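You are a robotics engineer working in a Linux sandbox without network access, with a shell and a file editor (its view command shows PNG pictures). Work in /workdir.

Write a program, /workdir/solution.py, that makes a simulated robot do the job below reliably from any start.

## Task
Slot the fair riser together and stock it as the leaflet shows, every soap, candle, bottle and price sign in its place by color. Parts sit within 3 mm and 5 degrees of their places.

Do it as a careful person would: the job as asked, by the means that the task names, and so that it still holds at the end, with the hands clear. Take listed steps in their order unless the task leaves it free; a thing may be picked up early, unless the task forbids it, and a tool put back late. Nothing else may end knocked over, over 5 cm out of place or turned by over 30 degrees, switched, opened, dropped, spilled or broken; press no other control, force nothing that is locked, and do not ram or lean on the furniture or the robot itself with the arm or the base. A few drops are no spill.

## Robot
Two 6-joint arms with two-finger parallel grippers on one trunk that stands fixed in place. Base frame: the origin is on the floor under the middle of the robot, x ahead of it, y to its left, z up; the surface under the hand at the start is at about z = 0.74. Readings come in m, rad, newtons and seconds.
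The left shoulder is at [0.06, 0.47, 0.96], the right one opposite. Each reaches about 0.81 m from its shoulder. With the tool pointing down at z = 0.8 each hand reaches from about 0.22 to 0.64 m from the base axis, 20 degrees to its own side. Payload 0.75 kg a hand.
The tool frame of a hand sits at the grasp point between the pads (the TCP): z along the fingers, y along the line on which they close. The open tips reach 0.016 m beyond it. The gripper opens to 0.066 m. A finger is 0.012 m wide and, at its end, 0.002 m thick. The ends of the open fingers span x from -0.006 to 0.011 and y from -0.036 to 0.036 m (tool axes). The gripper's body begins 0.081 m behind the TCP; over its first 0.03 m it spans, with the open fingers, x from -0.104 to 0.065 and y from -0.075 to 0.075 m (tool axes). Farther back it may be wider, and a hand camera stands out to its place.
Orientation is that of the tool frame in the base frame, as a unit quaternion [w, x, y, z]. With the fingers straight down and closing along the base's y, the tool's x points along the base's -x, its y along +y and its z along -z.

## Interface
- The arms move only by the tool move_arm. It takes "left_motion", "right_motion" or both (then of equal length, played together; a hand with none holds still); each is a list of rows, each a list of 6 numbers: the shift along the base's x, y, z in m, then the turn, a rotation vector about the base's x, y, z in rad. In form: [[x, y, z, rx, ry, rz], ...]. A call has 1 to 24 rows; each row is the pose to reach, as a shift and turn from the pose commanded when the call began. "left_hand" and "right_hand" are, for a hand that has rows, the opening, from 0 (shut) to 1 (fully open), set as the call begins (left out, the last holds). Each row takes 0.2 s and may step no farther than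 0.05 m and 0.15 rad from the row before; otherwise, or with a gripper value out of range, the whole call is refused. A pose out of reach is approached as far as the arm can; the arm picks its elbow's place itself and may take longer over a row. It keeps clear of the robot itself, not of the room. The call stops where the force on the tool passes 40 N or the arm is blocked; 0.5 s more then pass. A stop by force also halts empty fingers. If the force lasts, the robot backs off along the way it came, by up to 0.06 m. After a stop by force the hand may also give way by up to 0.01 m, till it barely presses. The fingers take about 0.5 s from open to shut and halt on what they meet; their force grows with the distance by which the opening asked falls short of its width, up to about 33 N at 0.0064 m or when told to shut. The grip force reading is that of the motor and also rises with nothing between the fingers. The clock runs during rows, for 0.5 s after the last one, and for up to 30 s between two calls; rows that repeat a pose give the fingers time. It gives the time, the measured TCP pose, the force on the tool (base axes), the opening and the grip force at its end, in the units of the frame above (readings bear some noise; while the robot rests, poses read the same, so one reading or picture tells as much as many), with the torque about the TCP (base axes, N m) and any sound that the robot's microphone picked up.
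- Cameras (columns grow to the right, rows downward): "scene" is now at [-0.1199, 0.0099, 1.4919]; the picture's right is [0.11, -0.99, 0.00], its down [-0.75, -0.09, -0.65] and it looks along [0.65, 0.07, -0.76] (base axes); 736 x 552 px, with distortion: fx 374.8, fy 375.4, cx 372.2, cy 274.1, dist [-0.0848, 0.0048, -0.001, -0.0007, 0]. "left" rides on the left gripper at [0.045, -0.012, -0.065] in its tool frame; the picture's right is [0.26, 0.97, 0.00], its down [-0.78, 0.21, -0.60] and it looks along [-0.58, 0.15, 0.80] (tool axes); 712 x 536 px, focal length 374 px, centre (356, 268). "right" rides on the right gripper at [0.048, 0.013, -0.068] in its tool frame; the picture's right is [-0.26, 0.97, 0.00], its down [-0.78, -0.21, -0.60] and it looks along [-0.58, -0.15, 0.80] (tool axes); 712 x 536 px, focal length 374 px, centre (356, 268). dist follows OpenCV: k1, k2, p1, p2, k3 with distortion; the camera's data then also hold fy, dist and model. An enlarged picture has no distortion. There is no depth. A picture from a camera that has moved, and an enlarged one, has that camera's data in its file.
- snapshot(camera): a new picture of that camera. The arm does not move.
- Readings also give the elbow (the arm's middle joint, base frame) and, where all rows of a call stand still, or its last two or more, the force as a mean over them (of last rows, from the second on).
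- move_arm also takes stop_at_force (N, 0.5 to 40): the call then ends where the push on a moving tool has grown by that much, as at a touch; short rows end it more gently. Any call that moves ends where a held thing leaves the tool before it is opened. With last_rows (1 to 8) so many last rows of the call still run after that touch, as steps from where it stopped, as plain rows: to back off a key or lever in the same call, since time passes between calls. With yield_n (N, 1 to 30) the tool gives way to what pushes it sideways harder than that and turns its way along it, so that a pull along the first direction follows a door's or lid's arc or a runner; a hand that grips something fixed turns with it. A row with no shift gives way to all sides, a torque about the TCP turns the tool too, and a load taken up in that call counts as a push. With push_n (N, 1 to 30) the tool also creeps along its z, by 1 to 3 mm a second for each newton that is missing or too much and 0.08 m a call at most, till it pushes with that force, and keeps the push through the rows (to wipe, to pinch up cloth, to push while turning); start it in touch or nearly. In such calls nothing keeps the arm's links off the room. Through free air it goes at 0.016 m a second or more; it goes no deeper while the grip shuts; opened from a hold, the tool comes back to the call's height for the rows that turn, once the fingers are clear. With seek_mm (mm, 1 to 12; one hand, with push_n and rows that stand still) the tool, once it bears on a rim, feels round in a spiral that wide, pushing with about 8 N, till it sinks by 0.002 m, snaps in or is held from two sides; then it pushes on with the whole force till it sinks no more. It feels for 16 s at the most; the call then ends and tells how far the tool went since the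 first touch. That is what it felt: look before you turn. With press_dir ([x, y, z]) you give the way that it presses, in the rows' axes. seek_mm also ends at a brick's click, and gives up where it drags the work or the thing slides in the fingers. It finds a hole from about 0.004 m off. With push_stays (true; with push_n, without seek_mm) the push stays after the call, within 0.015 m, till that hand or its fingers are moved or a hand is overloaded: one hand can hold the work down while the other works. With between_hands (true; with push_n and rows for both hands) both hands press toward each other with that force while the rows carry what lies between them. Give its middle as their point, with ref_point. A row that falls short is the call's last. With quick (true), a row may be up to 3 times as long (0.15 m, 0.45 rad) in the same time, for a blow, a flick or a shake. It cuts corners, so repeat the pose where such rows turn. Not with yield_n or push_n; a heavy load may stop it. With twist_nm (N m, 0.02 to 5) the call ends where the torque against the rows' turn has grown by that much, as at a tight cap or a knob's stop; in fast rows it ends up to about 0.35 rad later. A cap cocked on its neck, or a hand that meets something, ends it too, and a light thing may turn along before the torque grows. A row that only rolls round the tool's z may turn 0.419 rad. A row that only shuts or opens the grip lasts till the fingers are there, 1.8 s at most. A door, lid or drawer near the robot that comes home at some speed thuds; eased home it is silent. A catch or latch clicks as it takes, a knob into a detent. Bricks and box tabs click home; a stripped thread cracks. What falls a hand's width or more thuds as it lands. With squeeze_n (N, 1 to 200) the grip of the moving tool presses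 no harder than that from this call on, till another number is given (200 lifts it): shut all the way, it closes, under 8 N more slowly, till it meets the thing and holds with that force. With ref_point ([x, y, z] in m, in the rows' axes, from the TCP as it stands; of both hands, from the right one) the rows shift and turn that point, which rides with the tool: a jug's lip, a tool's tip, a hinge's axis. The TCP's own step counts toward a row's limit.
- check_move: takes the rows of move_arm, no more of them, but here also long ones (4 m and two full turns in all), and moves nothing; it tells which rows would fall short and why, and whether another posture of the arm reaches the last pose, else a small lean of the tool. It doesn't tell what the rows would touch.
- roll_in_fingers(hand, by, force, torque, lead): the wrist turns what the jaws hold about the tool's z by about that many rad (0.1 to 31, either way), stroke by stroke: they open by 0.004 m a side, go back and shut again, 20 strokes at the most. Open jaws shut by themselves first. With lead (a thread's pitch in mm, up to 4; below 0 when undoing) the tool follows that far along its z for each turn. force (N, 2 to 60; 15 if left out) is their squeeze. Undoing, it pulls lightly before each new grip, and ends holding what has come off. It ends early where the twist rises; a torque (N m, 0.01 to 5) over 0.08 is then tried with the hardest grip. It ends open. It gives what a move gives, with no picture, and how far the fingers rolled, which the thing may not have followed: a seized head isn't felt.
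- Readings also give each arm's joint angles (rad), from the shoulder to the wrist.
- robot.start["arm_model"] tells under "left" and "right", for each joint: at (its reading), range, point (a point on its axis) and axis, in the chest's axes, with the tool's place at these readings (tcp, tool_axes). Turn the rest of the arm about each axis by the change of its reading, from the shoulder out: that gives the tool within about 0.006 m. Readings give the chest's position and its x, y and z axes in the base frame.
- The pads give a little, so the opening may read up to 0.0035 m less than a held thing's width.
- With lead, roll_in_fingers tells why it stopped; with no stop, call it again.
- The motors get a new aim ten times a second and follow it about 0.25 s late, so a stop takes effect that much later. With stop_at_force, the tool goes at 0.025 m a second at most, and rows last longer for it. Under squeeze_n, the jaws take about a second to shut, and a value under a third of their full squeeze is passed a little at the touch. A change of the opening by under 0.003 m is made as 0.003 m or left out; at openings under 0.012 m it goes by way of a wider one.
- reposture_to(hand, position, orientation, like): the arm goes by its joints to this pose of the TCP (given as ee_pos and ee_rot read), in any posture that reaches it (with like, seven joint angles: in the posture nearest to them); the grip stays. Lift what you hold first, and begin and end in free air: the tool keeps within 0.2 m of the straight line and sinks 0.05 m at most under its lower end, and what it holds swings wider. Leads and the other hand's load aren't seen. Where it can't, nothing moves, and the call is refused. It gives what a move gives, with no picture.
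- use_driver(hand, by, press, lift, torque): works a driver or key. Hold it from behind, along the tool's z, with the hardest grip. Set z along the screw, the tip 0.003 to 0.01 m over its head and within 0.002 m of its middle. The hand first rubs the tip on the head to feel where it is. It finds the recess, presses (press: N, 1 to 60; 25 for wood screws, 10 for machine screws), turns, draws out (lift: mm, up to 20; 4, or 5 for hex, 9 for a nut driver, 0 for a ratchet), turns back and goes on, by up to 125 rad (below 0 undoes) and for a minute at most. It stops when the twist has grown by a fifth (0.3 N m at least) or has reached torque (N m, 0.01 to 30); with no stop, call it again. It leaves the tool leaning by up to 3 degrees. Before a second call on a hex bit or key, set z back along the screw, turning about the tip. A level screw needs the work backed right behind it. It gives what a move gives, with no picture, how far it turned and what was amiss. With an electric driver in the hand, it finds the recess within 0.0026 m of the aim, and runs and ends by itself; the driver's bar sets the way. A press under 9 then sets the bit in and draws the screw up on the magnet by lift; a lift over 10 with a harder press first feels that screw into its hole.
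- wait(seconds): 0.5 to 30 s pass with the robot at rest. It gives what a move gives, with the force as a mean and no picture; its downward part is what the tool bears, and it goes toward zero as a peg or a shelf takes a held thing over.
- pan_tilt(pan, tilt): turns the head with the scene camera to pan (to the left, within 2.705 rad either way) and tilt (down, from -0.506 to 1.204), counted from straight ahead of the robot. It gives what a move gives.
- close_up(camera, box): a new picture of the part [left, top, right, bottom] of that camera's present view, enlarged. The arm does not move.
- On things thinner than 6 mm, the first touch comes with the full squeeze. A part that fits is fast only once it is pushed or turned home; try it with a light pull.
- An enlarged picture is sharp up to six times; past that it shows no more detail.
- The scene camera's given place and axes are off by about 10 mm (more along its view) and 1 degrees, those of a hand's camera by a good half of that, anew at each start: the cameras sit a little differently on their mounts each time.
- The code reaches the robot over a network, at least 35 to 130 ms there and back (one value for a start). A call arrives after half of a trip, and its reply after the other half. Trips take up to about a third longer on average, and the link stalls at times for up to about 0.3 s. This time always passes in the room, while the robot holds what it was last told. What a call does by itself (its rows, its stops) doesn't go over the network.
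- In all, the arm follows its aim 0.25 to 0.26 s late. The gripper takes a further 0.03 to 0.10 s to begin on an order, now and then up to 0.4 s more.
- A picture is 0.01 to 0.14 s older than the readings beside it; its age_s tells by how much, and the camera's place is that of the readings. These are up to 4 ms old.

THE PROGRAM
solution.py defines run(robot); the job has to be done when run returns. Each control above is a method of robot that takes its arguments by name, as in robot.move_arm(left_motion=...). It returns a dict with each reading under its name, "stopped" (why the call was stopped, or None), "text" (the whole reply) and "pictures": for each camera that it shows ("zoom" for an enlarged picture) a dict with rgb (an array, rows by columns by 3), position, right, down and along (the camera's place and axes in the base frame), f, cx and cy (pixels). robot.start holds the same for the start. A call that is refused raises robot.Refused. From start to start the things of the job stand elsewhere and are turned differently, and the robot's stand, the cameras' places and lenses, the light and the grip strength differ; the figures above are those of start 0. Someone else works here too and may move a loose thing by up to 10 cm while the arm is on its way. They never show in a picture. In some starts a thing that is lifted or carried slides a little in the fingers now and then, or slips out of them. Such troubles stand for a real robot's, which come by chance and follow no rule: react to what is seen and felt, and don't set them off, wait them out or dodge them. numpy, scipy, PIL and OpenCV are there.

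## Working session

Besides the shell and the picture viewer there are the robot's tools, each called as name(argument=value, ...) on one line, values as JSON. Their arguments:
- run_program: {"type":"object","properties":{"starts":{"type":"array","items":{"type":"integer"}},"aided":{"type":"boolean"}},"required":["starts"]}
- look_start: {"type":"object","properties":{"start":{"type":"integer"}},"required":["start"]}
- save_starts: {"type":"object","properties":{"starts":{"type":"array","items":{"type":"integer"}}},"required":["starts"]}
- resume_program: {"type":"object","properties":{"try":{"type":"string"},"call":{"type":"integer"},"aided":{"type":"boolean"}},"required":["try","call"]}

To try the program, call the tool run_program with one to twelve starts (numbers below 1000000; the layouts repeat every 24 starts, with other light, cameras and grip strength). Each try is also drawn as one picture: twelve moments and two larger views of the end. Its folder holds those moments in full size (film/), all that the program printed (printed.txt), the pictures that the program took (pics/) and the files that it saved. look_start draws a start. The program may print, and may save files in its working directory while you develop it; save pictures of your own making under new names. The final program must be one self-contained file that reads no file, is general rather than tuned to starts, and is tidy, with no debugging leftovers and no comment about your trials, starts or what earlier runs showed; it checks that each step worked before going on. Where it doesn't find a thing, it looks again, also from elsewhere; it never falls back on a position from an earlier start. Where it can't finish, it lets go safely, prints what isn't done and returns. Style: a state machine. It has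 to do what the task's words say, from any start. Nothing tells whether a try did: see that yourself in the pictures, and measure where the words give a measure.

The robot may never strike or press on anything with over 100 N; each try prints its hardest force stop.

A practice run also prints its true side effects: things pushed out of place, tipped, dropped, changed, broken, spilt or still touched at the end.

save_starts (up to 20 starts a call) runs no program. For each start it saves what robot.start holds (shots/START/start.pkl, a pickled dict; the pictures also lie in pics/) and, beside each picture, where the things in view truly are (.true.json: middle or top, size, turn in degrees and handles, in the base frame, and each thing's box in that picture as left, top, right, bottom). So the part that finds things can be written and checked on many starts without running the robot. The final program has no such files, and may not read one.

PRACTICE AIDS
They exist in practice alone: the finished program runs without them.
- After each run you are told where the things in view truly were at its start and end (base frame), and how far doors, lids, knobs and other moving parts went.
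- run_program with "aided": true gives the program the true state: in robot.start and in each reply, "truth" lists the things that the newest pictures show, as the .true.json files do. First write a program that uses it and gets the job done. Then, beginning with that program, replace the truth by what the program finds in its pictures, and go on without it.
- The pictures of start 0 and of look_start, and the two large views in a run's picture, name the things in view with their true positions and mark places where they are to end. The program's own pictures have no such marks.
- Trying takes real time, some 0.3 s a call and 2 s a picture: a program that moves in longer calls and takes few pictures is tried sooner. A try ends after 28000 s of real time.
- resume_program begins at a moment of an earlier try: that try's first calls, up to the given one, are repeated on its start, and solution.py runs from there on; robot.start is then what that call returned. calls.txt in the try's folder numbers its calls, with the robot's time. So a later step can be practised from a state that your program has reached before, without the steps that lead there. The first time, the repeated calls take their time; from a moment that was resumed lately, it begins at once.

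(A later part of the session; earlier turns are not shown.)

```bash
cd /workdir/dev; cat src/i_planning.py
```

```text
# ---------------------------------------------------------------- planning

PINCH_POINT = np.array([3, 0, 8]) * MM
STAND_OFF = 60 * MM
PICK_SPARE, RELEASE_SPARE = 14 * MM, 6 * MM
JOINT_LEVERS = np.array([0.5, 0.5, 0.35, 0.15, 0.2, 0.12])
RANDOM = np.random.default_rng(0)


def backed(tools, distance):
    """Tool poses drawn back along the fingers."""
    return tools @ pose(-UP * distance)


def poses_from(positions, rotations):
    result = np.tile(np.eye(4), (len(positions), 1, 1))
    result[:, :3, 3], result[:, :3, :3] = positions, rotations
    return result


def crowding(gaps, least, scale):
    """A cost that grows as gaps get narrow and is infinite under the least."""
    return np.where(gaps > least, 3 * np.exp((least - gaps).clip(max=0) / scale), np.inf)


def lever_cost(shape, tool):
    """A cost for the thing's weight turning it between the pads."""
    lever = np.linalg.norm(np.cross(apply(tool, PINCH_POINT) - shape.centre, tool[:3, 1]))
    return lever / 0.1 + (lever / 0.07) ** 3


class Holds:
    """Ways to hold a thing: tool poses in its frame, the widths between the fingers, and costs."""

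    def __init__(self, tools, widths, costs):
        self.tools, self.widths, self.costs = np.array(tools), np.array(widths), np.array(costs)

    def __len__(self):
        return len(self.costs)

    def __iter__(self):
        return (self[[i]] for i in range(len(self)))

    def __getitem__(self, index):
        return Holds(self.tools[index], self.widths[index], self.costs[index])

    def plus(self, costs):
        return Holds(self.tools, self.widths, self.costs + costs)

    def all_round(self, shape):
        """The same holds for each of the shape's symmetries."""
        count = len(shape.symmetries)
        return Holds((shape.symmetries[:, None] @ self.tools).reshape(-1, 4, 4),
                     np.tile(self.widths, count), np.tile(self.costs, count))

    def best(self, count, shuffle=0.0):
        order = np.argsort(self.costs + shuffle * RANDOM.random(len(self)))
        return self[order[:min(count, np.isfinite(self.costs).sum())]]

    def openings(self, spare):
        return np.minimum(self.widths + spare, FULL_OPENING)


@cache
def holds_of(shape, side):
    """All holds in which the hand itself keeps clear of the shape."""
    rows = []
    for (point, axis, width, cost), sign, angle in itertools.product(shape.pinches, (-1, 1), range(0, 360, 15)):
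        tool = frame(point, turn(axis * angle * DEG) @ np.roll(axis, 1), sign * axis) @ pose(-PINCH_POINT)
        rows.append((tool, width, cost + lever_cost(shape, tool)))
    holds, alone = Holds(*zip(*rows)), [Body("thing", shape, np.eye(4))]
    gaps = [clearance(*hand_points(side, backed(holds.tools, back), holds.openings(PICK_SPARE) + 0.01), alone)
            for back in np.linspace(0, STAND_OFF, 4)]
    return holds.plus(crowding(np.min(gaps, 0), 4 * MM, 2 * MM)).best(len(holds))


class Planner:
    """Chooses holds, meeting places for the two hands, viewpoints and paths."""

    def __init__(self, workplace):
        self.workplace, self.rig = workplace, workplace.rig

    def fixtures(self, thing):
        return self.workplace.known(but=thing) + [self.workplace.bench, self.workplace.room, self.rig.deck]

    def stroke_costs(self, arm, tools, openings, shifts, bodies):
        """The costs of working at tool poses: coming and going along the fingers, and making the shifts."""
        costs = np.zeros(len(tools))
        for back, shift in [(b, 0 * UP) for b in np.linspace(0, STAND_OFF, 4)] + [(0, s) for s in shifts]:
            live = np.nonzero(np.isfinite(costs))[0]
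            q = arm.joints_for(pose(shift) @ backed(tools[live], back))
            cost = strain(q)
            within = np.isfinite(cost)
            cost[within] += crowding(arm.gaps(q[within], openings[live][within], bodies, enough=0.012), MM, 2.5 * MM)
            costs[live] = np.maximum(costs[live], cost)
        return costs

    def pick_costs(self, arm, thing, holds):
        return self.stroke_costs(arm, thing.pose @ holds.tools, holds.openings(PICK_SPARE),
                                 [UP * lift_of(thing) * share for share in (0.5, 1)], self.fixtures(thing))

    def seat_costs(self, arm, thing, holds):
        """The cost of seating the thing from each hold, for each of its symmetries."""
        every = holds.all_round(thing.shape)
        costs = self.stroke_costs(arm, pose(UP * thing.drop) @ self.workplace.seat_of(thing) @ every.tools, every.openings(RELEASE_SPARE),
                                  [UP * (thing.depth + 5 * MM - thing.drop), self.entry_of(thing) - UP * thing.drop], self.fixtures(thing))
        return costs.reshape(-1, len(holds))

    def entry_of(self, thing):
        """The shift from the thing's seat to where it is first brought."""
        return UP * (thing.depth + 25 * MM) - self.workplace.base.pose[:3, 0] * 12 * MM

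    def seating_holds(self, thing):
        """For each arm, all holds with the cost of seating the thing from them."""
        holds = {arm: holds_of(thing.shape, arm.side) for arm in self.rig.arms}
        return {arm: each.plus(self.seat_costs(arm, thing, each).min(0)).all_round(thing.shape) for arm, each in holds.items()}

    def choose_pick(self, thing, seating):
        """The arm and the hold to pick the thing up with, so that it needs the least passing on."""
        picks, options = {}, []
        for arm in self.rig.arms:
            holds = holds_of(thing.shape, arm.side).all_round(thing.shape)
            picks[arm] = holds.plus(self.pick_costs(arm, thing, holds))
            direct = picks[arm].plus(seating[arm].costs).best(1)
            options += [(direct.costs[0], arm, direct)] if direct else []
        for least, tries, transfer in self.transfers(thing):
            if any(option[0] < least for option in options):
                break
            for arm in picks:
                onward = ((hold, transfer(thing, arm, hold, seating)) for hold in picks[arm].best(tries, shuffle=2))
                options += [(hold.costs[0] + found[0], arm, hold)
                            for hold, found in itertools.islice((pair for pair in onward if pair[1]), 2)]
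        if not options:
            raise Setback(f"no way to pick up the {thing.name}")
        return min(options, key=lambda option: option[0])

    def transfers(self, thing):
        """The ways to change the hold on a thing, best first: their least cost, and how many holds to try."""
        ways = [(6, 24, self.choose_handover), (12, 8, partial(self.choose_handover, handovers=2))]
        return [(6, 6, self.choose_set_down)] * thing.shape.stands_alone + ways

    def choose_set_down(self, thing, arm, held, seating):
        """The cost, no hold, and a free place at which to set the thing down so that a hand can seat it."""
        shape, bench, bodies = thing.shape, self.workplace.bench, self.fixtures(thing)
        centres = apply(bench.pose, RANDOM.uniform((-0.19, -0.42, 0), (0.12, 0.42, 0), (6000, 3)))
        square = RANDOM.integers(0, 4, len(centres)) * np.pi / 2
        turns = bench.pose[:3, :3] @ about(2, square + RANDOM.uniform(-1, 1, len(centres)) ** 3 * np.pi / 4)
        poses = poses_from(centres, turns) @ shape.symmetries[np.argmax(shape.symmetries[:, 2, 2] * held.tools[0, 2, 2] < 0)]
        boxes = shape.box @ poses[:, :3, :3].swapaxes(1, 2) + poses[:, None, :3, 3]
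        poses[:, 2, 3] += TRAY_TOP - boxes[..., 2].min(1)
        bearing = boxes + 0.25 * (boxes.mean(1, keepdims=True) - boxes)
        level = (abs(Ground(bench, self.workplace.known(but=thing)).height(bearing) - TRAY_TOP) < MM).all(1)
        poses = poses[level & (strain(arm.joints_for(poses @ held.tools)) < 2)][:600]
        points = shape.probes @ poses[:, :3, :3].swapaxes(1, 2) + poses[:, None, :3, 3]
        points[..., 2] = points[..., 2].clip(TRAY_TOP + 19 * MM)
        room = clearance(points, 0, [body for body in bodies if body is not bench], 0.05)
        poses, room = (each[clearance(points, 0, bodies) > 18 * MM][:150] for each in (poses, room))
        costs = self.stroke_costs(arm, poses @ held.tools, held.openings(PICK_SPARE).repeat(len(poses)), [UP * 0.03], bodies)
        costs += (0.05 - room) / 0.03
        costs += 0.3 * shape.radius / 0.03 * joint_distances(arm.joints_for(poses @ held.tools), arm.joints_for(thing.pose @ held.tools))[:, 0]
        poses, costs = poses[costs < 5], costs[costs < 5]
        onward = np.full(len(poses), np.inf)
        for taker, takes in seating.items():
            takes = takes.best(60, shuffle=1.5)
            tools = poses[:, None] @ takes.tools
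            rough = strain(taker.joints_for(tools)) + takes.costs + costs[:, None] + RANDOM.random(tools.shape[:2])
            which, take = np.unravel_index(np.argsort(rough, None)[:500], rough.shape)
            picking = self.stroke_costs(taker, tools[which, take], takes.openings(PICK_SPARE)[take], [UP * 0.03], bodies)
            np.minimum.at(onward, which, picking + takes.costs[take])
        costs += onward
        return (3 + costs.min(), None, poses[costs.argmin()]) if np.isfinite(costs).any() else None

    def choose_handover(self, thing, giver, held, seating, handovers=1):
        """The cost, the other hand's hold and the thing's pose for the first of so many handovers."""
        taker = self.rig.other(giver)
        takes = seating[taker] if handovers == 1 else holds_of(thing.shape, taker.side).all_round(thing.shape)
        takes = takes.best(300, shuffle=3)
        hand = hand_bodies(giver.side, held.tools[0], held.openings(RELEASE_SPARE)[0])
        for back, away in [(b, 0) for b in np.linspace(0, STAND_OFF, 4)] + [(0, 0.02), (0, 0.04)]:
            tools = pose(held.tools[0, :3, 2] * away) @ backed(takes.tools, back)
            gaps = clearance(*hand_points(taker.side, tools, takes.openings(PICK_SPARE)), hand, 0.04)
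            takes = takes.plus(crowding(gaps, 5 * MM, 8 * MM) / 3).best(300)
        takes = takes.plus(1 + takes.tools[:, :3, 2] @ held.tools[0, :3, 2]).best(4, shuffle=handovers - 0.7)
        for take in takes:
            rest = self.choose_handover(thing, taker, take, seating, handovers - 1) if handovers > 1 else (0,)
            meeting = rest and self.choose_meeting(thing, giver, held, take)
            if meeting:
                return 2 + take.costs[0] + rest[0] + meeting[0], take, meeting[1]
        return None

    def choose_meeting(self, thing, giver, held, take):
        """A pose of the thing, low over the table, at which both arms can hold it: cost and pose."""
        taker, shape = self.rig.other(giver), thing.shape
        front = self.workplace.bench.pose[0, 3] - 0.15
        centres = RANDOM.uniform((front, -0.12, 0.86), (front + 0.12, 0.12, 1.12), (2500, 3))
        turns = Rotation.random(len(centres), random_state=RANDOM)
        for round_ in range(3):
            poses = poses_from(centres - turns.apply(shape.centre), turns.as_matrix())
            q = [arm.joints_for(poses @ backed(hold.tools, back))
                 for arm, hold in ((giver, held), (taker, take)) for back in (0, STAND_OFF)]
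            costs = sum(map(strain, q)) / 2 + 4 * (centres[:, 2] - 0.86)
            costs += 0.15 * abs(q[0] - giver.q).sum(1) * (giver.load is not None)
            for hold in (held, take):
                tools = poses @ hold.tools
                costs += 15 * abs((np.cross(centres - tools[:, :3, 3], UP) * tools[:, :3, 1]).sum(1))
            order = np.argsort(costs)[:min(40, np.isfinite(costs).sum())]
            if not len(order):
                return None
            if round_ < 2:
                parents = np.repeat(order[:20], 25)
                turns = Rotation.from_rotvec(RANDOM.normal(0, 0.2, (len(parents), 3))) * turns[parents]
                centres = centres[parents] + RANDOM.normal(0, 0.02, (len(parents), 3)) * (0.3, 1, 1)
        bodies = self.fixtures(thing)
        gaps = [arm.gaps(joints[order], FULL_OPENING, bodies) for arm, joints in zip((giver, giver, taker, taker), q)]
        gaps.append(clearance(shape.probes @ poses[order, :3, :3].swapaxes(1, 2) + poses[order, None, :3, 3], 0, bodies, 0.03))
        for i in order[np.min(gaps, 0) > 0.025][:5]:
            carried = [Body(thing.name, shape, poses[i])]
            if all(arm.gaps(mine[[i]], 0, other.bodies(theirs[i])[3:], enough=0.04)[0] > 0.03
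                   and clearance(apply(poses[i], shape.probes)[None], 0, arm.bodies(mine[i])[3:])[0] > 0.015
                   for arm, mine, other, theirs in ((giver, q[0], taker, q[2]), (taker, q[2], giver, q[0]))):
                return costs[i], poses[i]
        return None

    def choose_viewpoint(self, arm, points, distance, cost_of=lambda directions: 0):
        """A posture from which the arm's camera sees the points well."""
        bodies, target = self.workplace.obstacles(arm), points.mean(0)
        turns = Rotation.random(5000, random_state=RANDOM).as_matrix()
        turns = turns[turns[:, 2, 2] < 0]
        directions = turns @ unit([0, -0.25, 1])
        eyes = target - directions * distance * RANDOM.uniform(0.9, 1.4, (len(turns), 1))
        q = arm.joints_for(poses_from(eyes, turns) @ inverse(arm.mount))
        costs = strain(q) + cost_of(directions) + np.linalg.norm(eyes - target, axis=1) / distance
        costs += np.linalg.norm((q - arm.q) * JOINT_LEVERS, axis=1)
        order = np.argsort(costs)[:min(150, np.isfinite(costs).sum())]
        order = order[arm.gaps(q[order], FULL_OPENING, bodies, enough=0.05) > 0.04][:30]
        if not len(order):
            return None
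        unseen = [hidden(eyes[i], points, bodies).mean() + hidden(self.rig.head[:3, 3], points, arm.bodies(q[i])).mean() / 2
                  for i in order]
        return q[order[np.argmin(costs[order] + 6 * np.array(unseen))]]

    def choose_display(self, arm):
        """A posture near the present one in which the head sees the load, well clear of everything."""
        thing, bodies = arm.load, self.workplace.obstacles(arm, but=arm.load)
        turns = Rotation.from_rotvec(RANDOM.normal(0, 0.3, (300, 3))).as_matrix() @ arm.pose[:3, :3]
        q = arm.joints_for(poses_from(arm.pose[:3, 3] + RANDOM.uniform((-0.1, -0.1, 0), 0.08, (300, 3)), turns))
        q = q[np.isfinite(strain(q))]
        costs = strain(q) - 100 * arm.gaps(q, arm.opening, bodies, thing, 0.05)
        unseen = [hidden(self.rig.head[:3, 3], apply(arm.tool_at(each) @ arm.grip, thing.shape.probes), arm.bodies(each)).mean()
                  for each in q]
        return q[np.argmin(costs + 4 * np.array(unseen))] if len(q) else arm.q

    def choose_drop(self, arm):
        """A tool pose that puts the arm's load, turned as it is, on a free part of the table."""
        thing, bodies = arm.load, self.workplace.obstacles(arm, but=arm.load)
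        spots = apply(self.workplace.bench.pose, RANDOM.uniform((-0.15, -0.4, 0), (0.2, 0.4, 0), (1500, 3)))
        lowest = min(thing.box[:, 2].min(), arm.pose[2, 3] - 12 * MM)
        foot = pose([*-thing.centre[:2], -lowest]) @ arm.pose
        tools = poses_from(spots, about(2, RANDOM.uniform(-np.pi, np.pi, len(spots)))) @ foot
        q = arm.joints_for(pose(UP * 12 * MM) @ tools)
        costs = strain(q) + strain(arm.joints_for(backed(tools, STAND_OFF)))
        order = np.argsort(costs)[:min(400, np.isfinite(costs).sum())]
        costs = costs[order] + crowding(arm.gaps(q[order], arm.opening, bodies, thing), 6 * MM, 4 * MM)
        return tools[order[costs.argmin()]] if np.isfinite(costs).any() else None

    def roadmap_nodes(self, arm, ends, count):
        """Postures from which a path may be made: above and behind both ends, and scattered in between."""
        tools = arm.tool_at(ends)
        ladders = [pose([-back, 0, up]) @ tools for up in (0.02, 0.05, 0.1, 0.2) for back in (0, 0.04, 0.1)]
        ladders += [pose(UP * up) @ backed(tools, back) for up in (0, 0.04) for back in (0.03, 0.07)]
        shares = (RANDOM.uniform(-0.1, 1.1, (count, 1)) + RANDOM.normal(0, 0.2, (count, 6))).clip(0, 1)
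        shifts = RANDOM.uniform((-0.15, -0.08, 0), (0.05, 0.08, 0.3), (count, 3)) * RANDOM.random((count, 1)) ** 0.5
        scattered = poses_from(shifts, np.eye(3)) @ arm.tool_at(ends[0] + shares * (ends[1] - ends[0]))
        nodes = arm.joints_for(np.concatenate(ladders + [scattered]))
        nodes[-count // 2:] += RANDOM.normal(0, 0.04, (-(-count // 2), 6)) / JOINT_LEVERS
        return nodes[np.isfinite(strain(nodes))]

    def find_path(self, arm, goal):
        """Postures that lead the arm and its load to the goal, as clear of everything as may be."""
        bodies, ends = self.workplace.obstacles(arm, but=arm.load), np.array([arm.q, goal])
        end_gaps = arm.gaps(ends, arm.opening, bodies, arm.load)

        def free(q):
            wanted = (end_gaps - 2 * MM + widening * joint_distances(q, ends)).min(1).clip(max=margin)
            return arm.gaps(q, arm.opening, bodies, arm.load) > wanted

        def joined(a, b):
            return free(np.linspace(a, b, int(joint_distances(a[None], b[None])[0, 0] / 0.012) + 3)[1:-1]).all()

        for margin, widening, count in ((0.025, 0.2, 250), (0.02, 0.08, 600), (0.01, 0.04, 900), (0.004, 0, 1500)):
            if joined(*ends):
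                return ends[1:]
            nodes = self.roadmap_nodes(arm, ends, count)
            route = lazy_route(np.vstack([ends, nodes[free(nodes)]]), joined)
            if route is not None:
                path, i = [], 0
                while i < len(route) - 1:
                    i = next(j for j in range(len(route) - 1, i, -1) if j == i + 1 or joined(route[i], route[j]))
                    path += [route[i]] * 2
                return np.array(path[:-1])
        raise Setback(f"no free path for the {arm.side} arm")


def joint_distances(a, b):
    return cdist(a * JOINT_LEVERS, b * JOINT_LEVERS)


def lazy_route(nodes, joined):
    """The shortest route from the first node to the second, testing only the links that it would use."""
    lengths = joint_distances(nodes, nodes)
    rank = lengths.argsort(1).argsort(1)
    near = rank <= np.where(np.arange(len(nodes)) < 2, 30, 10)[:, None]
    lengths, checked = (lengths + 0.01) * (near | near.T), set()
    for _ in range(150):
        before = shortest_path(lengths, "D", indices=1, return_predecessors=True)[1]
        if before[0] < 0:
            return None
        route = [0]
        while route[-1] != 1:
            route.append(before[route[-1]])
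        for i, j in zip(route, route[1:]):
            if (i, j) not in checked and not joined(nodes[i], nodes[j]):
                lengths[i, j] = lengths[j, i] = 0
            checked.add((i, j))
        if lengths[route[:-1], route[1:]].all():
            return nodes[route]
    return None


def lift_of(thing):
    return (45 if thing.slots or thing.seated else 30) * MM
```

```bash
cd /workdir/dev; cat src/j_job.py; cat harness.py build.py
```

```text
# ---------------------------------------------------------------- the job

MOST_SETBACKS, MOST_MISSES = 14, 8
HOVER = 3 * MM
SEARCH_SPOTS = [(x, y) for x in (-140, 40, 170) for y in (-420, -210, 0, 210, 420)]


def misfit(thing, goal):
    """How far the thing's feet lie sideways from where the goal would put them."""
    feet = thing.shape.feet
    return abs((apply(thing.pose, feet) - apply(goal, feet))[:, :2]).max()


def doubt_about(thing, pivot, axes, covariance):
    """The covariance about the thing's centre of a motion that is given about a pivot and in other axes."""
    lever = np.eye(6)
    lever[:3, 3:] = np.cross(thing.centre - pivot, np.eye(3))
    change = lever @ np.kron(np.eye(2), axes)
    return change @ covariance @ change.T


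def grip_doubt(arm, shift, tilt):
    """The doubt about a held thing, which can slide and turn between the pads but hardly otherwise."""
    return doubt_about(arm.load, apply(arm.pose, PINCH_POINT), arm.pose[:3, :3], doubt((shift, 0.5, shift), (1.2, tilt, 1.2)))


def round_about(point, reach):
    return point + corners(-1, 1, -1, 1, -0.5, 0.5) * reach


class Job:
    """The state machine: each state does one step, checks it, and returns the next state."""

    def __init__(self, robot):
        self.rig = Rig(robot)
        self.workplace = Workplace(self.rig)
        self.planner = Planner(self.workplace)
        self.thing = self.arm = self.hold = self.seating = self.goal = None
        self.setbacks, self.misses = Counter(), 0

    def run(self, state):
        while state:
            try:
                state = self.enter(state)
            except Setback as setback:
                print(f"{state.__name__}: {setback}")
                self.setbacks[self.thing] += 1
                state = self.recover if self.setbacks[self.thing] < MOST_SETBACKS + 4 else self.report

    def enter(self, state):
        return state()

    # ---- moves and looks that the states share

    def travel(self, arm, q):
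        if abs(q - arm.q).max() > 0.04:
            arm.follow(self.planner.find_path(arm, q))

    def park(self, arm):
        q = solve_joints(arm.side, PARKED[arm.side])
        self.travel(arm, q)
        if arm.adrift:
            arm.jump(q)

    def let_go(self, arm):
        """Opens the fingers a little and draws them back."""
        arm.hold(None)
        arm.set_opening(arm.opening + RELEASE_SPARE + 2 * MM)
        for share in (1, 0.7, 0.4):
            if arm.reaches(backed(arm.pose, STAND_OFF * share)):
                return arm.glide(backed(arm.pose, STAND_OFF * share), pace=0.35, rest=0, learning=0)

    def lift(self, arm, height):
        arm.glide(shifted(arm.pose, UP * height), pace=0.3, rest=0, learning=0)

    def look_from(self, arm, points, distance):
        """Takes the arm's camera to where it sees the points; None if it can't get there."""
        q = self.planner.choose_viewpoint(arm, points, distance)
        if q is None:
            return None
        self.park(self.rig.other(arm))
        self.travel(arm, q)
        if arm.opening < FULL_OPENING - 3 * MM:
            arm.set_opening(FULL_OPENING)
        return self.rig.view(arm=arm)

    def look_at_seat(self):
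        """Finds how the thing lies to its seat; returns the views, or None if they don't show it."""
        thing, workplace = self.thing, self.workplace
        points = np.vstack([round_about(point, 0.025) for point in (*thing.box, *apply(workplace.seat_of(thing), thing.shape.box))])
        views = [self.rig.view(points), self.rig.view(arm=self.arm)]
        bearers = [bearer for bearer in workplace.bearers(thing) if bearer is not workplace.base]
        return workplace.observe(views, [thing] + bearers) and views

    def measure_load(self):
        views = self.look_at_seat()
        if not views:
            raise Setback(f"the {self.thing.name} is not seen in the hand")
        return views

    def expect_jolt(self):
        """Widens the doubt about the arm, the base and what holds the thing, which a touch may have shifted."""
        base = self.workplace.base
        self.arm.flaw_doubt += 0.002 * FLAW_DOUBT
        base.doubt = base.doubt + doubt((1.2, 1.2, 0), (0, 0, 0.3))
        for bearer in self.workplace.bearers(self.thing):
            if bearer is not base:
                sway = doubt((0.4, 0.4, 0.1), (0.7 if bearer in self.workplace.sides else 0.1, 0.1, 0.15))
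                bearer.doubt = doubt_about(bearer, bearer.pose[:3, 3], bearer.pose[:3, :3], sway)

    # ---- states: finding out what is to be done

    def survey(self):
        for arm in self.rig.arms:
            arm.jump(solve_joints(arm.side, PARKED[arm.side]))
        self.rig.turn_head(0.1, 0.88)
        view = self.workplace.panorama()
        self.workplace.find_bench(view)
        self.workplace.seek(view, self.workplace.things)
        return self.calibrate

    def calibrate(self):
        """Each hand looks over its half of the table, which shows its arm's flaws and what the head can't see."""
        workplace = self.workplace
        for arm, spots in zip(self.rig.arms, (((-150, 60), (0, 330)), ((0, -190), (30, -400)))):
            for spot in (None, *spots):
                if spot:
                    view = self.look_from(arm, round_about((workplace.bench.pose @ place(*spot, 25))[:3, 3], 0.05), 0.27)
                else:
                    view = self.rig.view(arm=arm)
                if view and workplace.observe([view]):
                    workplace.seek(view, [thing for thing in workplace.things if thing.mark < SURE_MARK])
                    for thing in workplace.known():
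                        workplace.read_lettering([view], thing)
        workplace.base.seated = True
        return self.review

    def review(self):
        """With the hands clear, checks that everything is where it was left."""
        for arm in self.rig.arms:
            self.park(arm)
        view = self.workplace.panorama()
        self.workplace.observe([view])
        self.workplace.seek(view, self.workplace.things)
        return self.choose

    def choose(self):
        due = [thing for thing in self.workplace.things if not thing.seated]
        if not due:
            return None
        thing = self.thing = min(due, key=lambda t: (t.step, self.setbacks[t] // 2))
        if self.setbacks[thing] >= MOST_SETBACKS:
            return self.report
        unsure = thing.mark < SURE_MARK or self.setbacks[thing] or self.workplace.is_home(thing, 20 * MM, 20 * DEG)
        return self.locate if unsure else self.plan

    def locate(self):
        """Looks for the thing with a hand's camera: where it was last seen, then all over the table."""
        thing, workplace = self.thing, self.workplace
        spots = [(workplace.bench.pose @ place(*spot, 20))[:3, 3] for spot in SEARCH_SPOTS]
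        last_place = thing.last_place if thing.pose is None else thing.centre
        if last_place is not None:
            spots = [last_place] + sorted(spots, key=lambda spot: np.linalg.norm(spot - last_place))
        thing.mark = min(thing.mark, FAIR_MARK)
        for spot in spots:
            arms = sorted(self.rig.arms, key=lambda arm: np.linalg.norm(spot - SHOULDER[arm.side]))
            view = next(filter(None, (self.look_from(arm, round_about(spot, 0.04), 0.2 + thing.shape.radius / 2) for arm in arms)), None)
            if view:
                workplace.observe([view])
                workplace.seek(view, [thing], enough=1)
                if thing.mark > (FAIR_MARK + SURE_MARK) / 2 and workplace.observe([view], [thing], NEAR_TRIES):
                    break
        if thing.mark < FAIR_MARK:
            raise Setback(f"the {thing.name} is not found")
        thing.seated = thing is workplace.base or workplace.is_home(thing)
        return self.review if thing.seated else self.plan

    # ---- states: taking the thing

    def plan(self):
        self.seating = self.planner.seating_holds(self.thing)
        _, self.arm, self.hold = self.planner.choose_pick(self.thing, self.seating)
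        self.park(self.rig.other(self.arm))
        return self.approach

    def approach(self):
        """Brings the hand before the thing and checks with its camera where the thing is."""
        arm, thing, giver = self.arm, self.thing, self.rig.other(self.arm)
        self.travel(arm, arm.joints_for(backed(thing.pose @ self.hold.tools[0], STAND_OFF)))
        arm.set_opening(self.hold.openings(PICK_SPARE)[0])
        view, expected = self.rig.view(arm=arm), thing.pose
        if not giver.load:
            thing.doubt = thing.doubt + doubt((1.5, 1.5, 0.3), (0.2, 0.2, 1))
        if not self.workplace.observe([view], [thing]):
            raise Setback(f"the {thing.name} is not where it was")
        if not giver.load and self.workplace.read_lettering([view], thing):
            return self.plan
        if (np.array(apart(thing.shape, expected, thing.pose)) > (8 * MM, 10 * DEG)).any():
            return self.approach if giver.load else self.plan
        return self.grasp

    def grasp(self):
        arm, thing, giver = self.arm, self.thing, self.rig.other(self.arm)
        tool = thing.pose @ self.hold.tools[0]
        arm.glide(backed(tool, STAND_OFF * 0.8), backed(tool, 0.022), rest=1)
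        arm.glide(tool, pace=0.3, rest=1)
        arm.set_opening(0)
        if not -4 * MM < arm.opening - self.hold.widths[0] < 2.5 * MM:
            raise Setback(f"the fingers have missed the {thing.name}")
        grip = inverse(arm.pose) @ thing.pose
        pinch = apply(grip @ self.hold.tools[0], PINCH_POINT)
        squaring = pose(pinch * (1, 0, 1), align((grip @ self.hold.tools[0])[:3, 1], LEFT)) @ pose(-pinch)
        thing.pose, arm.width, self.misses = arm.pose @ squaring @ grip, arm.opening, 0
        arm.hold(thing)
        thing.doubt = grip_doubt(arm, 2, 2.5)
        if giver.load:
            self.let_go(giver)
            self.park(giver)
        else:
            self.lift(arm, lift_of(thing))
        return self.route

    def route(self):
        """Takes the thing to its seat if this hold suits that, else to where it can be taken anew."""
        arm, thing = self.arm, self.thing
        held = Holds([inverse(arm.grip)], [arm.width], [0])
        costs = self.planner.seat_costs(arm, thing, held)[:, 0] + lever_cost(thing.shape, held.tools[0])
        best = (costs.min(), None, None)
        for least, _, transfer in self.planner.transfers(thing) * 3:
            if best[0] > least + 3:
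                best = min(best, transfer(thing, arm, held, self.seating) or best, key=lambda option: option[0])
        if not np.isfinite(best[0]):
            raise Setback(f"no way to pass the {thing.name} on")
        _, self.hold, self.goal = best
        if self.goal is not None:
            return self.hand_over if self.hold else self.set_down
        thing.pose = thing.pose @ inverse(thing.shape.symmetries[costs.argmin()])
        arm.hold(thing)
        return self.bring

    def hand_over(self):
        self.travel(self.arm, self.arm.joints_for(self.goal @ inverse(self.arm.grip)))
        self.arm = self.rig.other(self.arm)
        return self.approach

    def set_down(self):
        self.lower(self.goal @ inverse(self.arm.grip))
        self.thing.pose, self.thing.doubt = self.goal, doubt((2.5, 2.5, 0.5), (0.4, 0.4, 3))
        return self.plan

    def lower(self, tool):
        arm = self.arm
        self.travel(arm, arm.joints_for(shifted(tool, UP * 0.03)))
        arm.glide(shifted(tool, UP * 0.01), pace=0.3, rest=1)
        arm.nudge(UP * (tool[2, 3] - arm.pose[2, 3] - 2 * MM))
        self.let_go(arm)

    # ---- states: seating the thing

    def bring(self):
        arm, thing = self.arm, self.thing
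        entry = shifted(self.workplace.seat_of(thing), self.planner.entry_of(thing))
        self.travel(arm, arm.joints_for(entry @ inverse(arm.grip)))
        thing.doubt = grip_doubt(arm, 2.5, 3)
        self.expect_jolt()
        if self.workplace.read_lettering(self.measure_load(), thing):
            arm.hold(thing)
            return self.route
        return self.align

    def align(self):
        """Holds the thing just over its seat till the cameras show it in line."""
        arm, thing, workplace = self.arm, self.thing, self.workplace
        for bearer in workplace.bearers(thing):
            bearer.seated = bearer is workplace.base or workplace.is_home(bearer, 4 * MM, 2.5 * DEG)
        if not workplace.is_ready_for(thing):
            return self.put_away
        rise = UP * (thing.depth + HOVER) + RANDOM.normal(0, min(self.misses // 2, 3) * 0.3 * MM, 3) * (1, 1, 0)
        for look in range(3):
            goal = shifted(workplace.seat_of(thing), rise)
            for attempt in range(7):
                if look and misfit(thing, goal) < (0.45 + 0.05 * attempt) * MM:
                    break
                arm.settle(goal @ inverse(arm.grip), 0.4 if look or attempt else 0.7)
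                if not look and attempt:
                    break
            if look and not attempt:
                break
            if look < 2:
                thing.doubt = thing.doubt + grip_doubt(arm, 0.5, 0.5) / 10
                self.measure_load()
        return self.insert

    def insert(self):
        arm, thing, workplace = self.arm, self.thing, self.workplace
        floor, top = workplace.seat_of(thing)[2, 3] + thing.drop, thing.pose[2, 3]
        heights, step = np.linspace(top, floor - 2 * MM, int((top - floor + 2 * MM) / 0.014) + 2, retstep=True)
        for height in heights[1:]:
            arm.nudge(UP * step)
            if thing.pose[2, 3] > height + 5 * MM:
                break
        thing.doubt = grip_doubt(arm, 1.5, 2)
        self.expect_jolt()
        self.measure_load()
        feet = apply(thing.pose, thing.shape.feet) - apply(workplace.seat_of(thing), thing.shape.feet) - UP * thing.drop
        if abs(feet).max() < 3 * MM:
            return self.release
        self.lift(arm, workplace.seat_of(thing)[2, 3] + thing.depth + 12 * MM - thing.pose[2, 3])
        self.misses += 1
        if self.misses >= MOST_MISSES:
            raise Setback(f"the {thing.name} does not go in")
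        thing.doubt = grip_doubt(arm, 1, 1.5)
        self.expect_jolt()
        self.measure_load()
        return self.align

    def release(self):
        thing, workplace = self.thing, self.workplace
        self.let_go(self.arm)
        thing.pose, thing.doubt = workplace.seat_of(thing), SEATED_DOUBT
        self.expect_jolt()
        thing.seated = bool(self.look_at_seat()) and workplace.is_home(thing)
        if not thing.seated:
            raise Setback(f"the {thing.name} has not stayed in its place")
        return self.review

    # ---- states: when something has gone wrong

    def recover(self):
        """Sorts out what the hands hold, takes them clear, and starts the step afresh."""
        for arm in self.rig.arms:
            if arm.has_lost_load():
                arm.load.lose()
                arm.hold(None)
            arm.width = arm.opening
        holder = next((arm for arm in self.rig.arms if arm.load), None)
        for arm in self.rig.arms:
            cramped = arm.gaps(arm.q[None], arm.opening, self.workplace.obstacles(arm, but=arm.load), arm.load)[0] < 8 * MM
            if arm is not holder:
                if cramped or arm.load or arm.opening < SHUT:
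                    self.let_go(arm)
                if holder:
                    self.park(arm)
        if not holder:
            return self.review if self.workplace.base.seated else self.survey
        self.arm, self.misses = holder, 0
        if holder.gaps(holder.q[None], holder.opening, self.workplace.obstacles(holder, but=holder.load), holder.load)[0] < 8 * MM:
            self.lift(holder, self.thing.depth + 15 * MM)
        if holder.adrift:
            holder.jump(holder.q)
        return self.inspect

    def inspect(self):
        """Finds anew how the thing sits in the fingers, where it may have slid or swung."""
        arm, thing, count = self.arm, self.thing, self.setbacks[self.thing]
        if count >= MOST_SETBACKS or count % 4 == 0 and thing.shape.stands_alone:
            return self.put_away
        views = [self.rig.view(round_about(arm.pose[:3, 3], 0.05 + 1.5 * thing.shape.radius)), self.rig.view(arm=arm)]
        pinch = apply(arm.pose, PINCH_POINT)
        guesses = [twist(np.r_[-UP * drop * MM, arm.pose[:3, 1] * angle * DEG], pinch) @ thing.pose
                   for angle in (0, -15, 15, -30, 30, -45, 45, -65, 65, -90, 90) for drop in (0, 14)]
        thing.doubt = grip_doubt(arm, 2.5, 3)
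        if not self.workplace.observe(views, [thing], guesses=guesses):
            self.travel(arm, self.planner.choose_display(arm))
            raise Setback(f"the {thing.name} is not seen in the hand")
        return self.route

    def put_away(self):
        """Puts the held thing on the table, to take it afresh or to leave it."""
        tool = self.planner.choose_drop(self.arm)
        if tool is None:
            raise Setback(f"no room to put the {self.thing.name} down")
        self.lower(tool)
        return self.review

    def report(self):
        print("Not done:", ", ".join(thing.name for thing in self.workplace.things if not thing.seated))


def run(robot):
    job = Job(robot)
    job.run(job.survey)


# ================= development harness (not part of the final program)
import pickle, sys, time, types, os, io
np.set_printoptions(precision=2, suppress=True, linewidth=220)
class Dev: t = 0; n = 0; cpu = 0; log = []; pic = 0; job = None; reply = None
def say(*a):
    with open('log.txt', 'a') as f: _print('[%4d %5.0f]' % (Dev.n, Dev.t), *a, file=f)
_print = __builtins__['print'] if isinstance(__builtins__, dict) else __builtins__.print
def print(*a, **k):
    if Dev.job: say('PRINT', *a); _print(Dev.n, *a, **k)
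    else: _print(*a, **k)
def mm(d): return '(' + ' '.join('%.1f' % (v * 1e3) for v in d[:3]) + ' |' + ' '.join('%.1f' % (v / DEG) for v in d[3:]) + ')'
def draw(v, things, bodies):
    im = v.rgb.copy()
    for t in things:
        for u in v.project(apply(t.pose, t.shape.edges[visible_edges(v, t, bodies, 5), 0]))[0]: cv2.circle(im, (int(round(u[0])), int(round(u[1]))), 0, (255, 0, 255), -1)
    return im
def keep(name, ims):
    h = max(i.shape[0] for i in ims); cv2.imwrite('o%04d_%s.jpg' % (Dev.n, name), np.hstack([np.pad(i, ((0, h - i.shape[0]), (0, 0), (0, 0))) for i in ims])[..., ::-1], [1, 92])
def shapes(w): return dict({t.name: t.shape for t in w.things}, bench=w.bench.shape, room=w.room.shape, deck=DECK_SHAPE, **{'h' + k: v for k, v in HANDS.items()}, **{'f%d' % k: v for k, v in FINGERS.items()}, fa=FOREARM_SHAPE, ua=UPPER_ARM_SHAPE)
def dump(obj, w, path):
    ids = {id(s): k for k, s in shapes(w).items()}; ids[id(w.rig.robot)] = 'robot'; ids[id(w.rig.lenses)] = 'lenses'
    with open(path, 'wb') as f:
        p = pickle.Pickler(f); p.persistent_id = lambda o: ids.get(id(o)); p.dump(obj)
def undump(path, robot=None):
    table = dict(shapes(Workplace(None)), robot=robot, lenses=pickle.load(open(os.path.dirname(path) + '/lenses.pkl', 'rb')))
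    u = pickle.Unpickler(open(path, 'rb')); u.persistent_load = table.get; return u.load()
def dumpviews(obj, views, w, path):
    rgbs = [v.rgb for v in views]
    for v in views: v.rgb = cv2.imencode('.jpg', v.rgb, [1, 97, cv2.IMWRITE_JPEG_SAMPLING_FACTOR, cv2.IMWRITE_JPEG_SAMPLING_FACTOR_444])[1]; v.__dict__.pop('smooth', 0); v.__dict__.pop('usable', 0)
    dump(obj, w, path)
    for v, r in zip(views, rgbs): v.rgb = r
def wrap(cls, name):
    def deco(f):
        g = getattr(cls, name); h = lambda self, *a, **k: f(g, self, *a, **k); h.__name__ = name; setattr(cls, name, h)
    return deco
@wrap(Rig, 'call')
def _(g, self, name, **k):
    r = g(self, name, **k); Dev.n += 1; Dev.t = r.get('time', Dev.t)
    if 'time' in r: Dev.reply = r
    extra = [l for l in r['text'].split('\n') if ':' not in l or not l.startswith(('left_', 'right_', 'chest', 'time', 'head', 'left joints allow', 'right joints allow'))]
    if name in ('move_arm', 'reposture_to') and extra: say('TEXT', extra)
    return r
@wrap(Arm, 'follow')
def _(g, self, path, pace=0.9, rest=1, free=0.5):
    b = self.bias.copy(); q0 = self.q; g(self, path, pace, rest, free)
    Dev.log.append((self.side, q0, path[-1], self.aim, self.q, self.lean.copy(), b, free, rest, self.load and self.load.name))
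    if CFG.get('moves'): say('   move', self.side[0], len(path), mm(difference(self.tool_at(path[-1]), self.pose)), 'F', Dev.reply[self.side + '_contact_force'], 'w %.1f' % (self.opening * 1e3))
@wrap(Arm, 'settle')
def _(g, self, tool, learning):
    g(self, tool, learning); say('   settle %.2f' % (misfit(self.load, tool @ self.grip) * 1e3))
@wrap(Arm, 'nudge')
def _(g, self, shift):
    p = self.load.pose if self.load else self.pose; g(self, shift); say('   nudge %.1f' % (shift[2] * 1e3), mm(difference(p, self.load.pose if self.load else self.pose)), 'F', Dev.reply[self.side + '_contact_force'])
@wrap(Workplace, 'read_lettering')
def _(g, self, views, thing):
    v = [lettering_vote(view, thing, self.known(but=thing)) for view in views]; r = g(self, views, thing)
    if any(v): say('   letters', thing.name, np.array(v), 'FLIP' * int(r))
    return r
@wrap(Workplace, 'observe')
def _(g, self, views, loose=(), *a, **k):
    loose = list(loose); old = {m: m.pose for m in loose + self.rig.arms + [self.base]}; t0 = time.process_time()
    if CFG.get('fits'): dumpviews((self, views, loose, a, k), views, self, 'f%04d.pkl' % Dev.n)
    fit = g(self, views, loose, *a, **k)
    if fit:
        say('  observe %.1fs q%.2f' % (time.process_time() - t0, fit.quality(loose[:1])), ' '.join('%s:%.2f/%.0f' % ('S' if not v.arm else v.arm.side[0], *fit.score(None, v)) + (' key %.2f/%.0f' % fit.score(loose[:1], v) if loose else '') for v in views),
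            ' '.join((getattr(m, 'name', None) or m.side) + mm(difference(p, m.pose)) for m, p in old.items() if p is not None and (abs(m.pose - p).max() > 1.5e-3 or m in loose[:1])))
        t = loose[0] if loose else None
        if t and t.support and self.is_ready_for(t) and np.linalg.norm(self.seat_of(t)[:3, 3] - t.pose[:3, 3]) < .1:
            say('     to seat', mm(difference(self.seat_of(t), t.pose)), 'misfit %.2f' % (misfit(t, self.seat_of(t)) * 1e3))
    else: say('  observe FAILED')
    keep('obs', [draw(v, self.known() + [self.bench], self.known() + [self.bench]) for v in views]); return fit
@wrap(Workplace, 'seek')
def _(g, self, view, things, **k):
    things = list(things); old = {t: (t.pose, t.mark) for t in things}
    if CFG.get('fits'): dumpviews((self, [view], things, k), [view], self, 'k%04d.pkl' % Dev.n)
    g(self, view, things, **k)
    txt = ' '.join('%s %.2f%s%s' % (''.join(w[:2] for w in t.name.split()), t.mark, ' LY' * int(t.pose is not None and abs(t.pose[2, 2]) < .85), ' GONE' if t.pose is None else '' if old[t][0] is None or (d := apart(t.shape, t.pose, old[t][0])[0]) < .004 else ' MOVED %.0f' % (d * 1e3)) for t in things if t.pose is not old[t][0] or t.pose is None)
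    if txt: say('  seek', txt)
    if things: keep('seek', [draw(view, self.known() + [self.bench], self.known() + [self.bench])])
def holdtxt(t, h): return 'at %s z %s y %s' % ((apply(h.tools[0], PINCH_POINT) * 1e3).round(0), h.tools[0][:3, 2], h.tools[0][:3, 1])
@wrap(Planner, 'choose_pick')
def _(g, self, thing, *a):
    t0 = time.process_time(); r = g(self, thing, *a); say('  pick', r[1].side, 'cost %.1f' % r[0], holdtxt(thing, r[2]), '%.1fs' % (time.process_time() - t0)); return r
@wrap(Job, 'enter')
def _(g, self, state):
    name = state.__name__; Dev.job = self
    dump((self, name, Dev.n, Dev.t), self.workplace, 's%04d_%s.pkl' % (Dev.n, name))
    if name == 'plan' and self.thing.name in CFG.get('stop', ()) or name in CFG.get('stop', ()) or Dev.t > CFG.get('until', 1e9) or sum(self.setbacks.values()) > CFG.get('most', 99): return None
    say(name.upper(), self.thing.name if self.thing else '', self.arm.side if self.arm else '', holdtxt(self.thing, self.hold) if name == 'approach' else '', 'cpu %.0f' % time.process_time())
    return g(self, state)
def run(robot):
    try:
        if CFG.get('resume'):
            job, name, Dev.n, Dev.t = undump(CFG['resume'], robot); name = CFG.get('state', name)
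        else: job, name = Job(robot), 'survey'
        pickle.dump({k: dict(p, rgb=np.zeros(p['rgb'].shape[:2] + (0,))) for k, p in job.rig.lenses.items()}, open('lenses.pkl', 'wb'))
        if CFG.get('code'): globals().update(job=job, name=name); exec(open(CFG['code']).read(), globals()); name = globals()['name']
        if name: job.run(getattr(job, name))
    except Exception:
        import traceback; t = traceback.format_exc(); say(t); _print('CRASH', '|'.join(l.strip() for l in t.split('\n')[-6:] if '^^' not in l))
    finally: pickle.dump(Dev.log, open('moves.pkl', 'wb')); say('END cpu %.0f' % time.process_time()); _print('seated', sum(t.seated for t in Dev.job.workplace.things) if Dev.job else 0)
sys.modules['sol'] = types.ModuleType('sol'); sys.modules['sol'].__dict__.update(globals())
import sys,glob
src=''.join(open(f).read() for f in sorted(glob.glob('/workdir/dev/src/*.py')))
if sys.argv[1:]==['final']: out=src
else:
    cfg=eval('dict(%s)'%' '.join(sys.argv[1:]))
    if 'resume' in cfg and not cfg['resume'].endswith('.pkl'):
        r,n=cfg['resume'].split(':'); cfg['resume']=sorted(glob.glob('/workdir/runs/%s/s%04d_%s.pkl'%(r,int(n),cfg.pop('at','*'))),key=__import__('os').path.getmtime)[0]
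    out='import os; os.environ["OPENBLAS_NUM_THREADS"]="1"; __name__="sol"; CFG=%r\n'%cfg+src+open('/workdir/dev/harness.py').read(); print(cfg)
open('/workdir/solution.py','w').write(out)
```

```bash
cd /workdir/dev; cat ex.sh; cat t6.py; cat dv.py; cat ed.py; cat lg.py
```

```text
#!/bin/bash
# ex.sh run_start from to [grep -v pattern]
awk -F'[][ ]+' -v a=$2 -v b=$3 '$2>=a && $2<=b' /workdir/runs/$1/log.txt | grep -v "letters\|CHOOSE\|${4:-zzzz}" | sed 's/ cpu.*//; s/observe \([0-9.]*\)s/obs/; s/  */ /g; s/(the readings.*//; s/; the commanded.*//' | cut -c1-${W:-170}
from dv import *
run=sys.argv[1]
for f in sorted(glob.glob('/workdir/runs/%s/s*_insert.pkl'%run)):
    job,_,n,_=undump(f); w=job.workplace; t=job.thing
    if sys.argv[2] not in t.name: continue
    B=inverse(w.base.pose); tops=[apply(B@s.pose,t.seat[:3,3]-UP*0.003+UP*t.depth*(0.5 if 'shelf' not in t.name else 1))*1e3 for s in w.sides]
    feet=apply(B@t.pose,t.shape.feet)*1e3; feet=feet[np.argsort(-feet[:,1])]
    print(n,'lean',np.array([turn_vector((B@s.pose)[:3,:3])[0]/DEG for s in w.sides]),'spacing %.1f'%(tops[0][1]-tops[1][1]),'L',(feet[0]-tops[0])[:2],'R',(feet[1]-tops[1])[:2])
import os
os.environ.setdefault('OPENBLAS_NUM_THREADS','1')
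import sys,glob,pickle,json,time
from PIL import Image
__name__='sol'; CFG={}
for f in sorted(glob.glob('/workdir/dev/src/*.py'))+(['/workdir/dev/harness.py']): exec(compile(open(f).read().split('@wrap(Rig')[0],f,'exec'))
sys.modules['sol']=types.ModuleType('sol'); sys.modules['sol'].__dict__.update(globals())
campose=camera_pose
def load(run): return pickle.load(open(f'/workdir/runs/{run}/log.pkl','rb'))
def state(run,n,at='*'): return undump(sorted(glob.glob('/workdir/runs/%s/s%04d_%s.pkl'%(run,n,at)),key=os.path.getmtime)[0])[0]
def fitcase(run,n):
    w,views,loose,a,k=undump('/workdir/runs/%s/f%04d.pkl'%(run,n))
    for v in views: v.rgb=cv2.imdecode(v.rgb,1)
    return w,views,loose,a,k
def overlay(v,things,bodies=None,k=1,gap=3,screens=False):
    im=cv2.resize(v.rgb,None,fx=k,fy=k,interpolation=cv2.INTER_CUBIC)
    for t in things:
        i=visible_edges(v,t,things if bodies is None else bodies,gap)
        for u,kd in zip((v.project(apply(t.pose,t.shape.edges[i,0]))[0]+0.5)*k-0.5,t.shape.edge_kind[i]): cv2.circle(im,(int(round(u[0])),int(round(u[1]))),0 if k<2 else 1,(255,0,255) if kd!=INNER else (0,0,255),-1)
    for b in v.screens if screens else ():
        for s in b.shape.solids:
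            u,z=v.project(apply(b.pose,s.corners))
            if z.min()>0.005: cv2.polylines(im,[cv2.convexHull((u*k).astype(np.int32))],True,(0,255,0),1)
    return im
def mont(ims,cols,name='a',scale=1):
    ims=[np.array(Image.open(i).convert('RGB')) if isinstance(i,str) else i for i in ims]
    ims=[cv2.resize(i,None,fx=scale,fy=scale,interpolation=cv2.INTER_AREA) for i in ims]
    h=max(i.shape[0] for i in ims); w=max(i.shape[1] for i in ims); W=np.zeros((h*((len(ims)+cols-1)//cols),w*cols,3),np.uint8)
    for k,i in enumerate(ims): W[k//cols*h:k//cols*h+i.shape[0],k%cols*w:k%cols*w+i.shape[1]]=i
    Image.fromarray(W).save(f'/workdir/v/{name}.png')
def truth(st):
    th={}
    for t in json.load(open(f'/workdir/shots/{st%24}/pics/000_scene.true.json'))['things']: th.setdefault(t['name'],[]).append(t)
    return th
def dstitch(pics,f=900,size=(1560,640),aim=(0.47,0.13,0.77)):
    eye=np.array(pics[0]['position']); z=unit(np.array(aim)-eye); T=frame(eye,z,np.cross(z,-LEFT))
    K=np.array([[f,0,size[0]/2-.5],[0,f,size[1]/2-.5],[0,0,1]]); out=np.zeros((size[1],size[0],3),np.uint8)
    for p in pics:
        Kp=np.array([[p['f'],0,p['cx']-.5],[0,p['f'],p['cy']-.5],[0,0,1]]); H=Kp@campose(p)[:3,:3].T@T[:3,:3]@np.linalg.inv(K)
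        cv2.warpPerspective(p['rgb'],H,size,out,cv2.INTER_LINEAR|cv2.WARP_INVERSE_MAP,cv2.BORDER_TRANSPARENT)
    return View(dict(rgb=out,f=f,cx=size[0]/2,cy=size[1]/2),T)
SURV=[1,2,5,6,7,9,12,14,17,19,22,23]
def pano(st):
    _,p=load(f'012_start{st}'); return dstitch([p['t%d'%i] for i in range(4)]),p
def sub(f,a,b,cnt=1):
    f=f if '/' in f or f in('harness.py','dry.py','dv.py') else 'src/'+f
    s=open(f).read(); assert s.count(a)>=1,(f,a); open(f,'w').write(s.replace(a,b) if cnt==0 else s.replace(a,b,cnt))
def span(f,a,b,new):
    f=f if '/' in f or f in('harness.py','dry.py','dv.py') else 'src/'+f
    s=open(f).read(); i=s.index(a); j=s.index(b,i) if b else len(s); open(f,'w').write(s[:i]+new+s[j:])
import sys,glob,re
# summary of a batch: python lg.py 020
for d in sorted(glob.glob('/workdir/runs/%s_start*'%sys.argv[1]),key=lambda d:int(d.split('start')[1])):
    L=open(d+'/log.txt').read().split('\n'); ins={}
    for l in L:
        m=re.search(r'\] INSERT (.*) (left|right)  cpu',l)
        if m: ins[m[1]]=ins.get(m[1],0)+1
    print('==',d.split('/')[-1],[l for l in L if l][-1][:12],'HO',sum('HAND_OVER' in l for l in L),'SD',sum('SET_DOWN' in l for l in L),'retries',{k:v for k,v in ins.items() if v>1})
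    if len(sys.argv)>2:
        for l in L:
            if 'MOVED' in l or 'GONE' in l or 'TEXT' in l: print('   ',l[:150])
```

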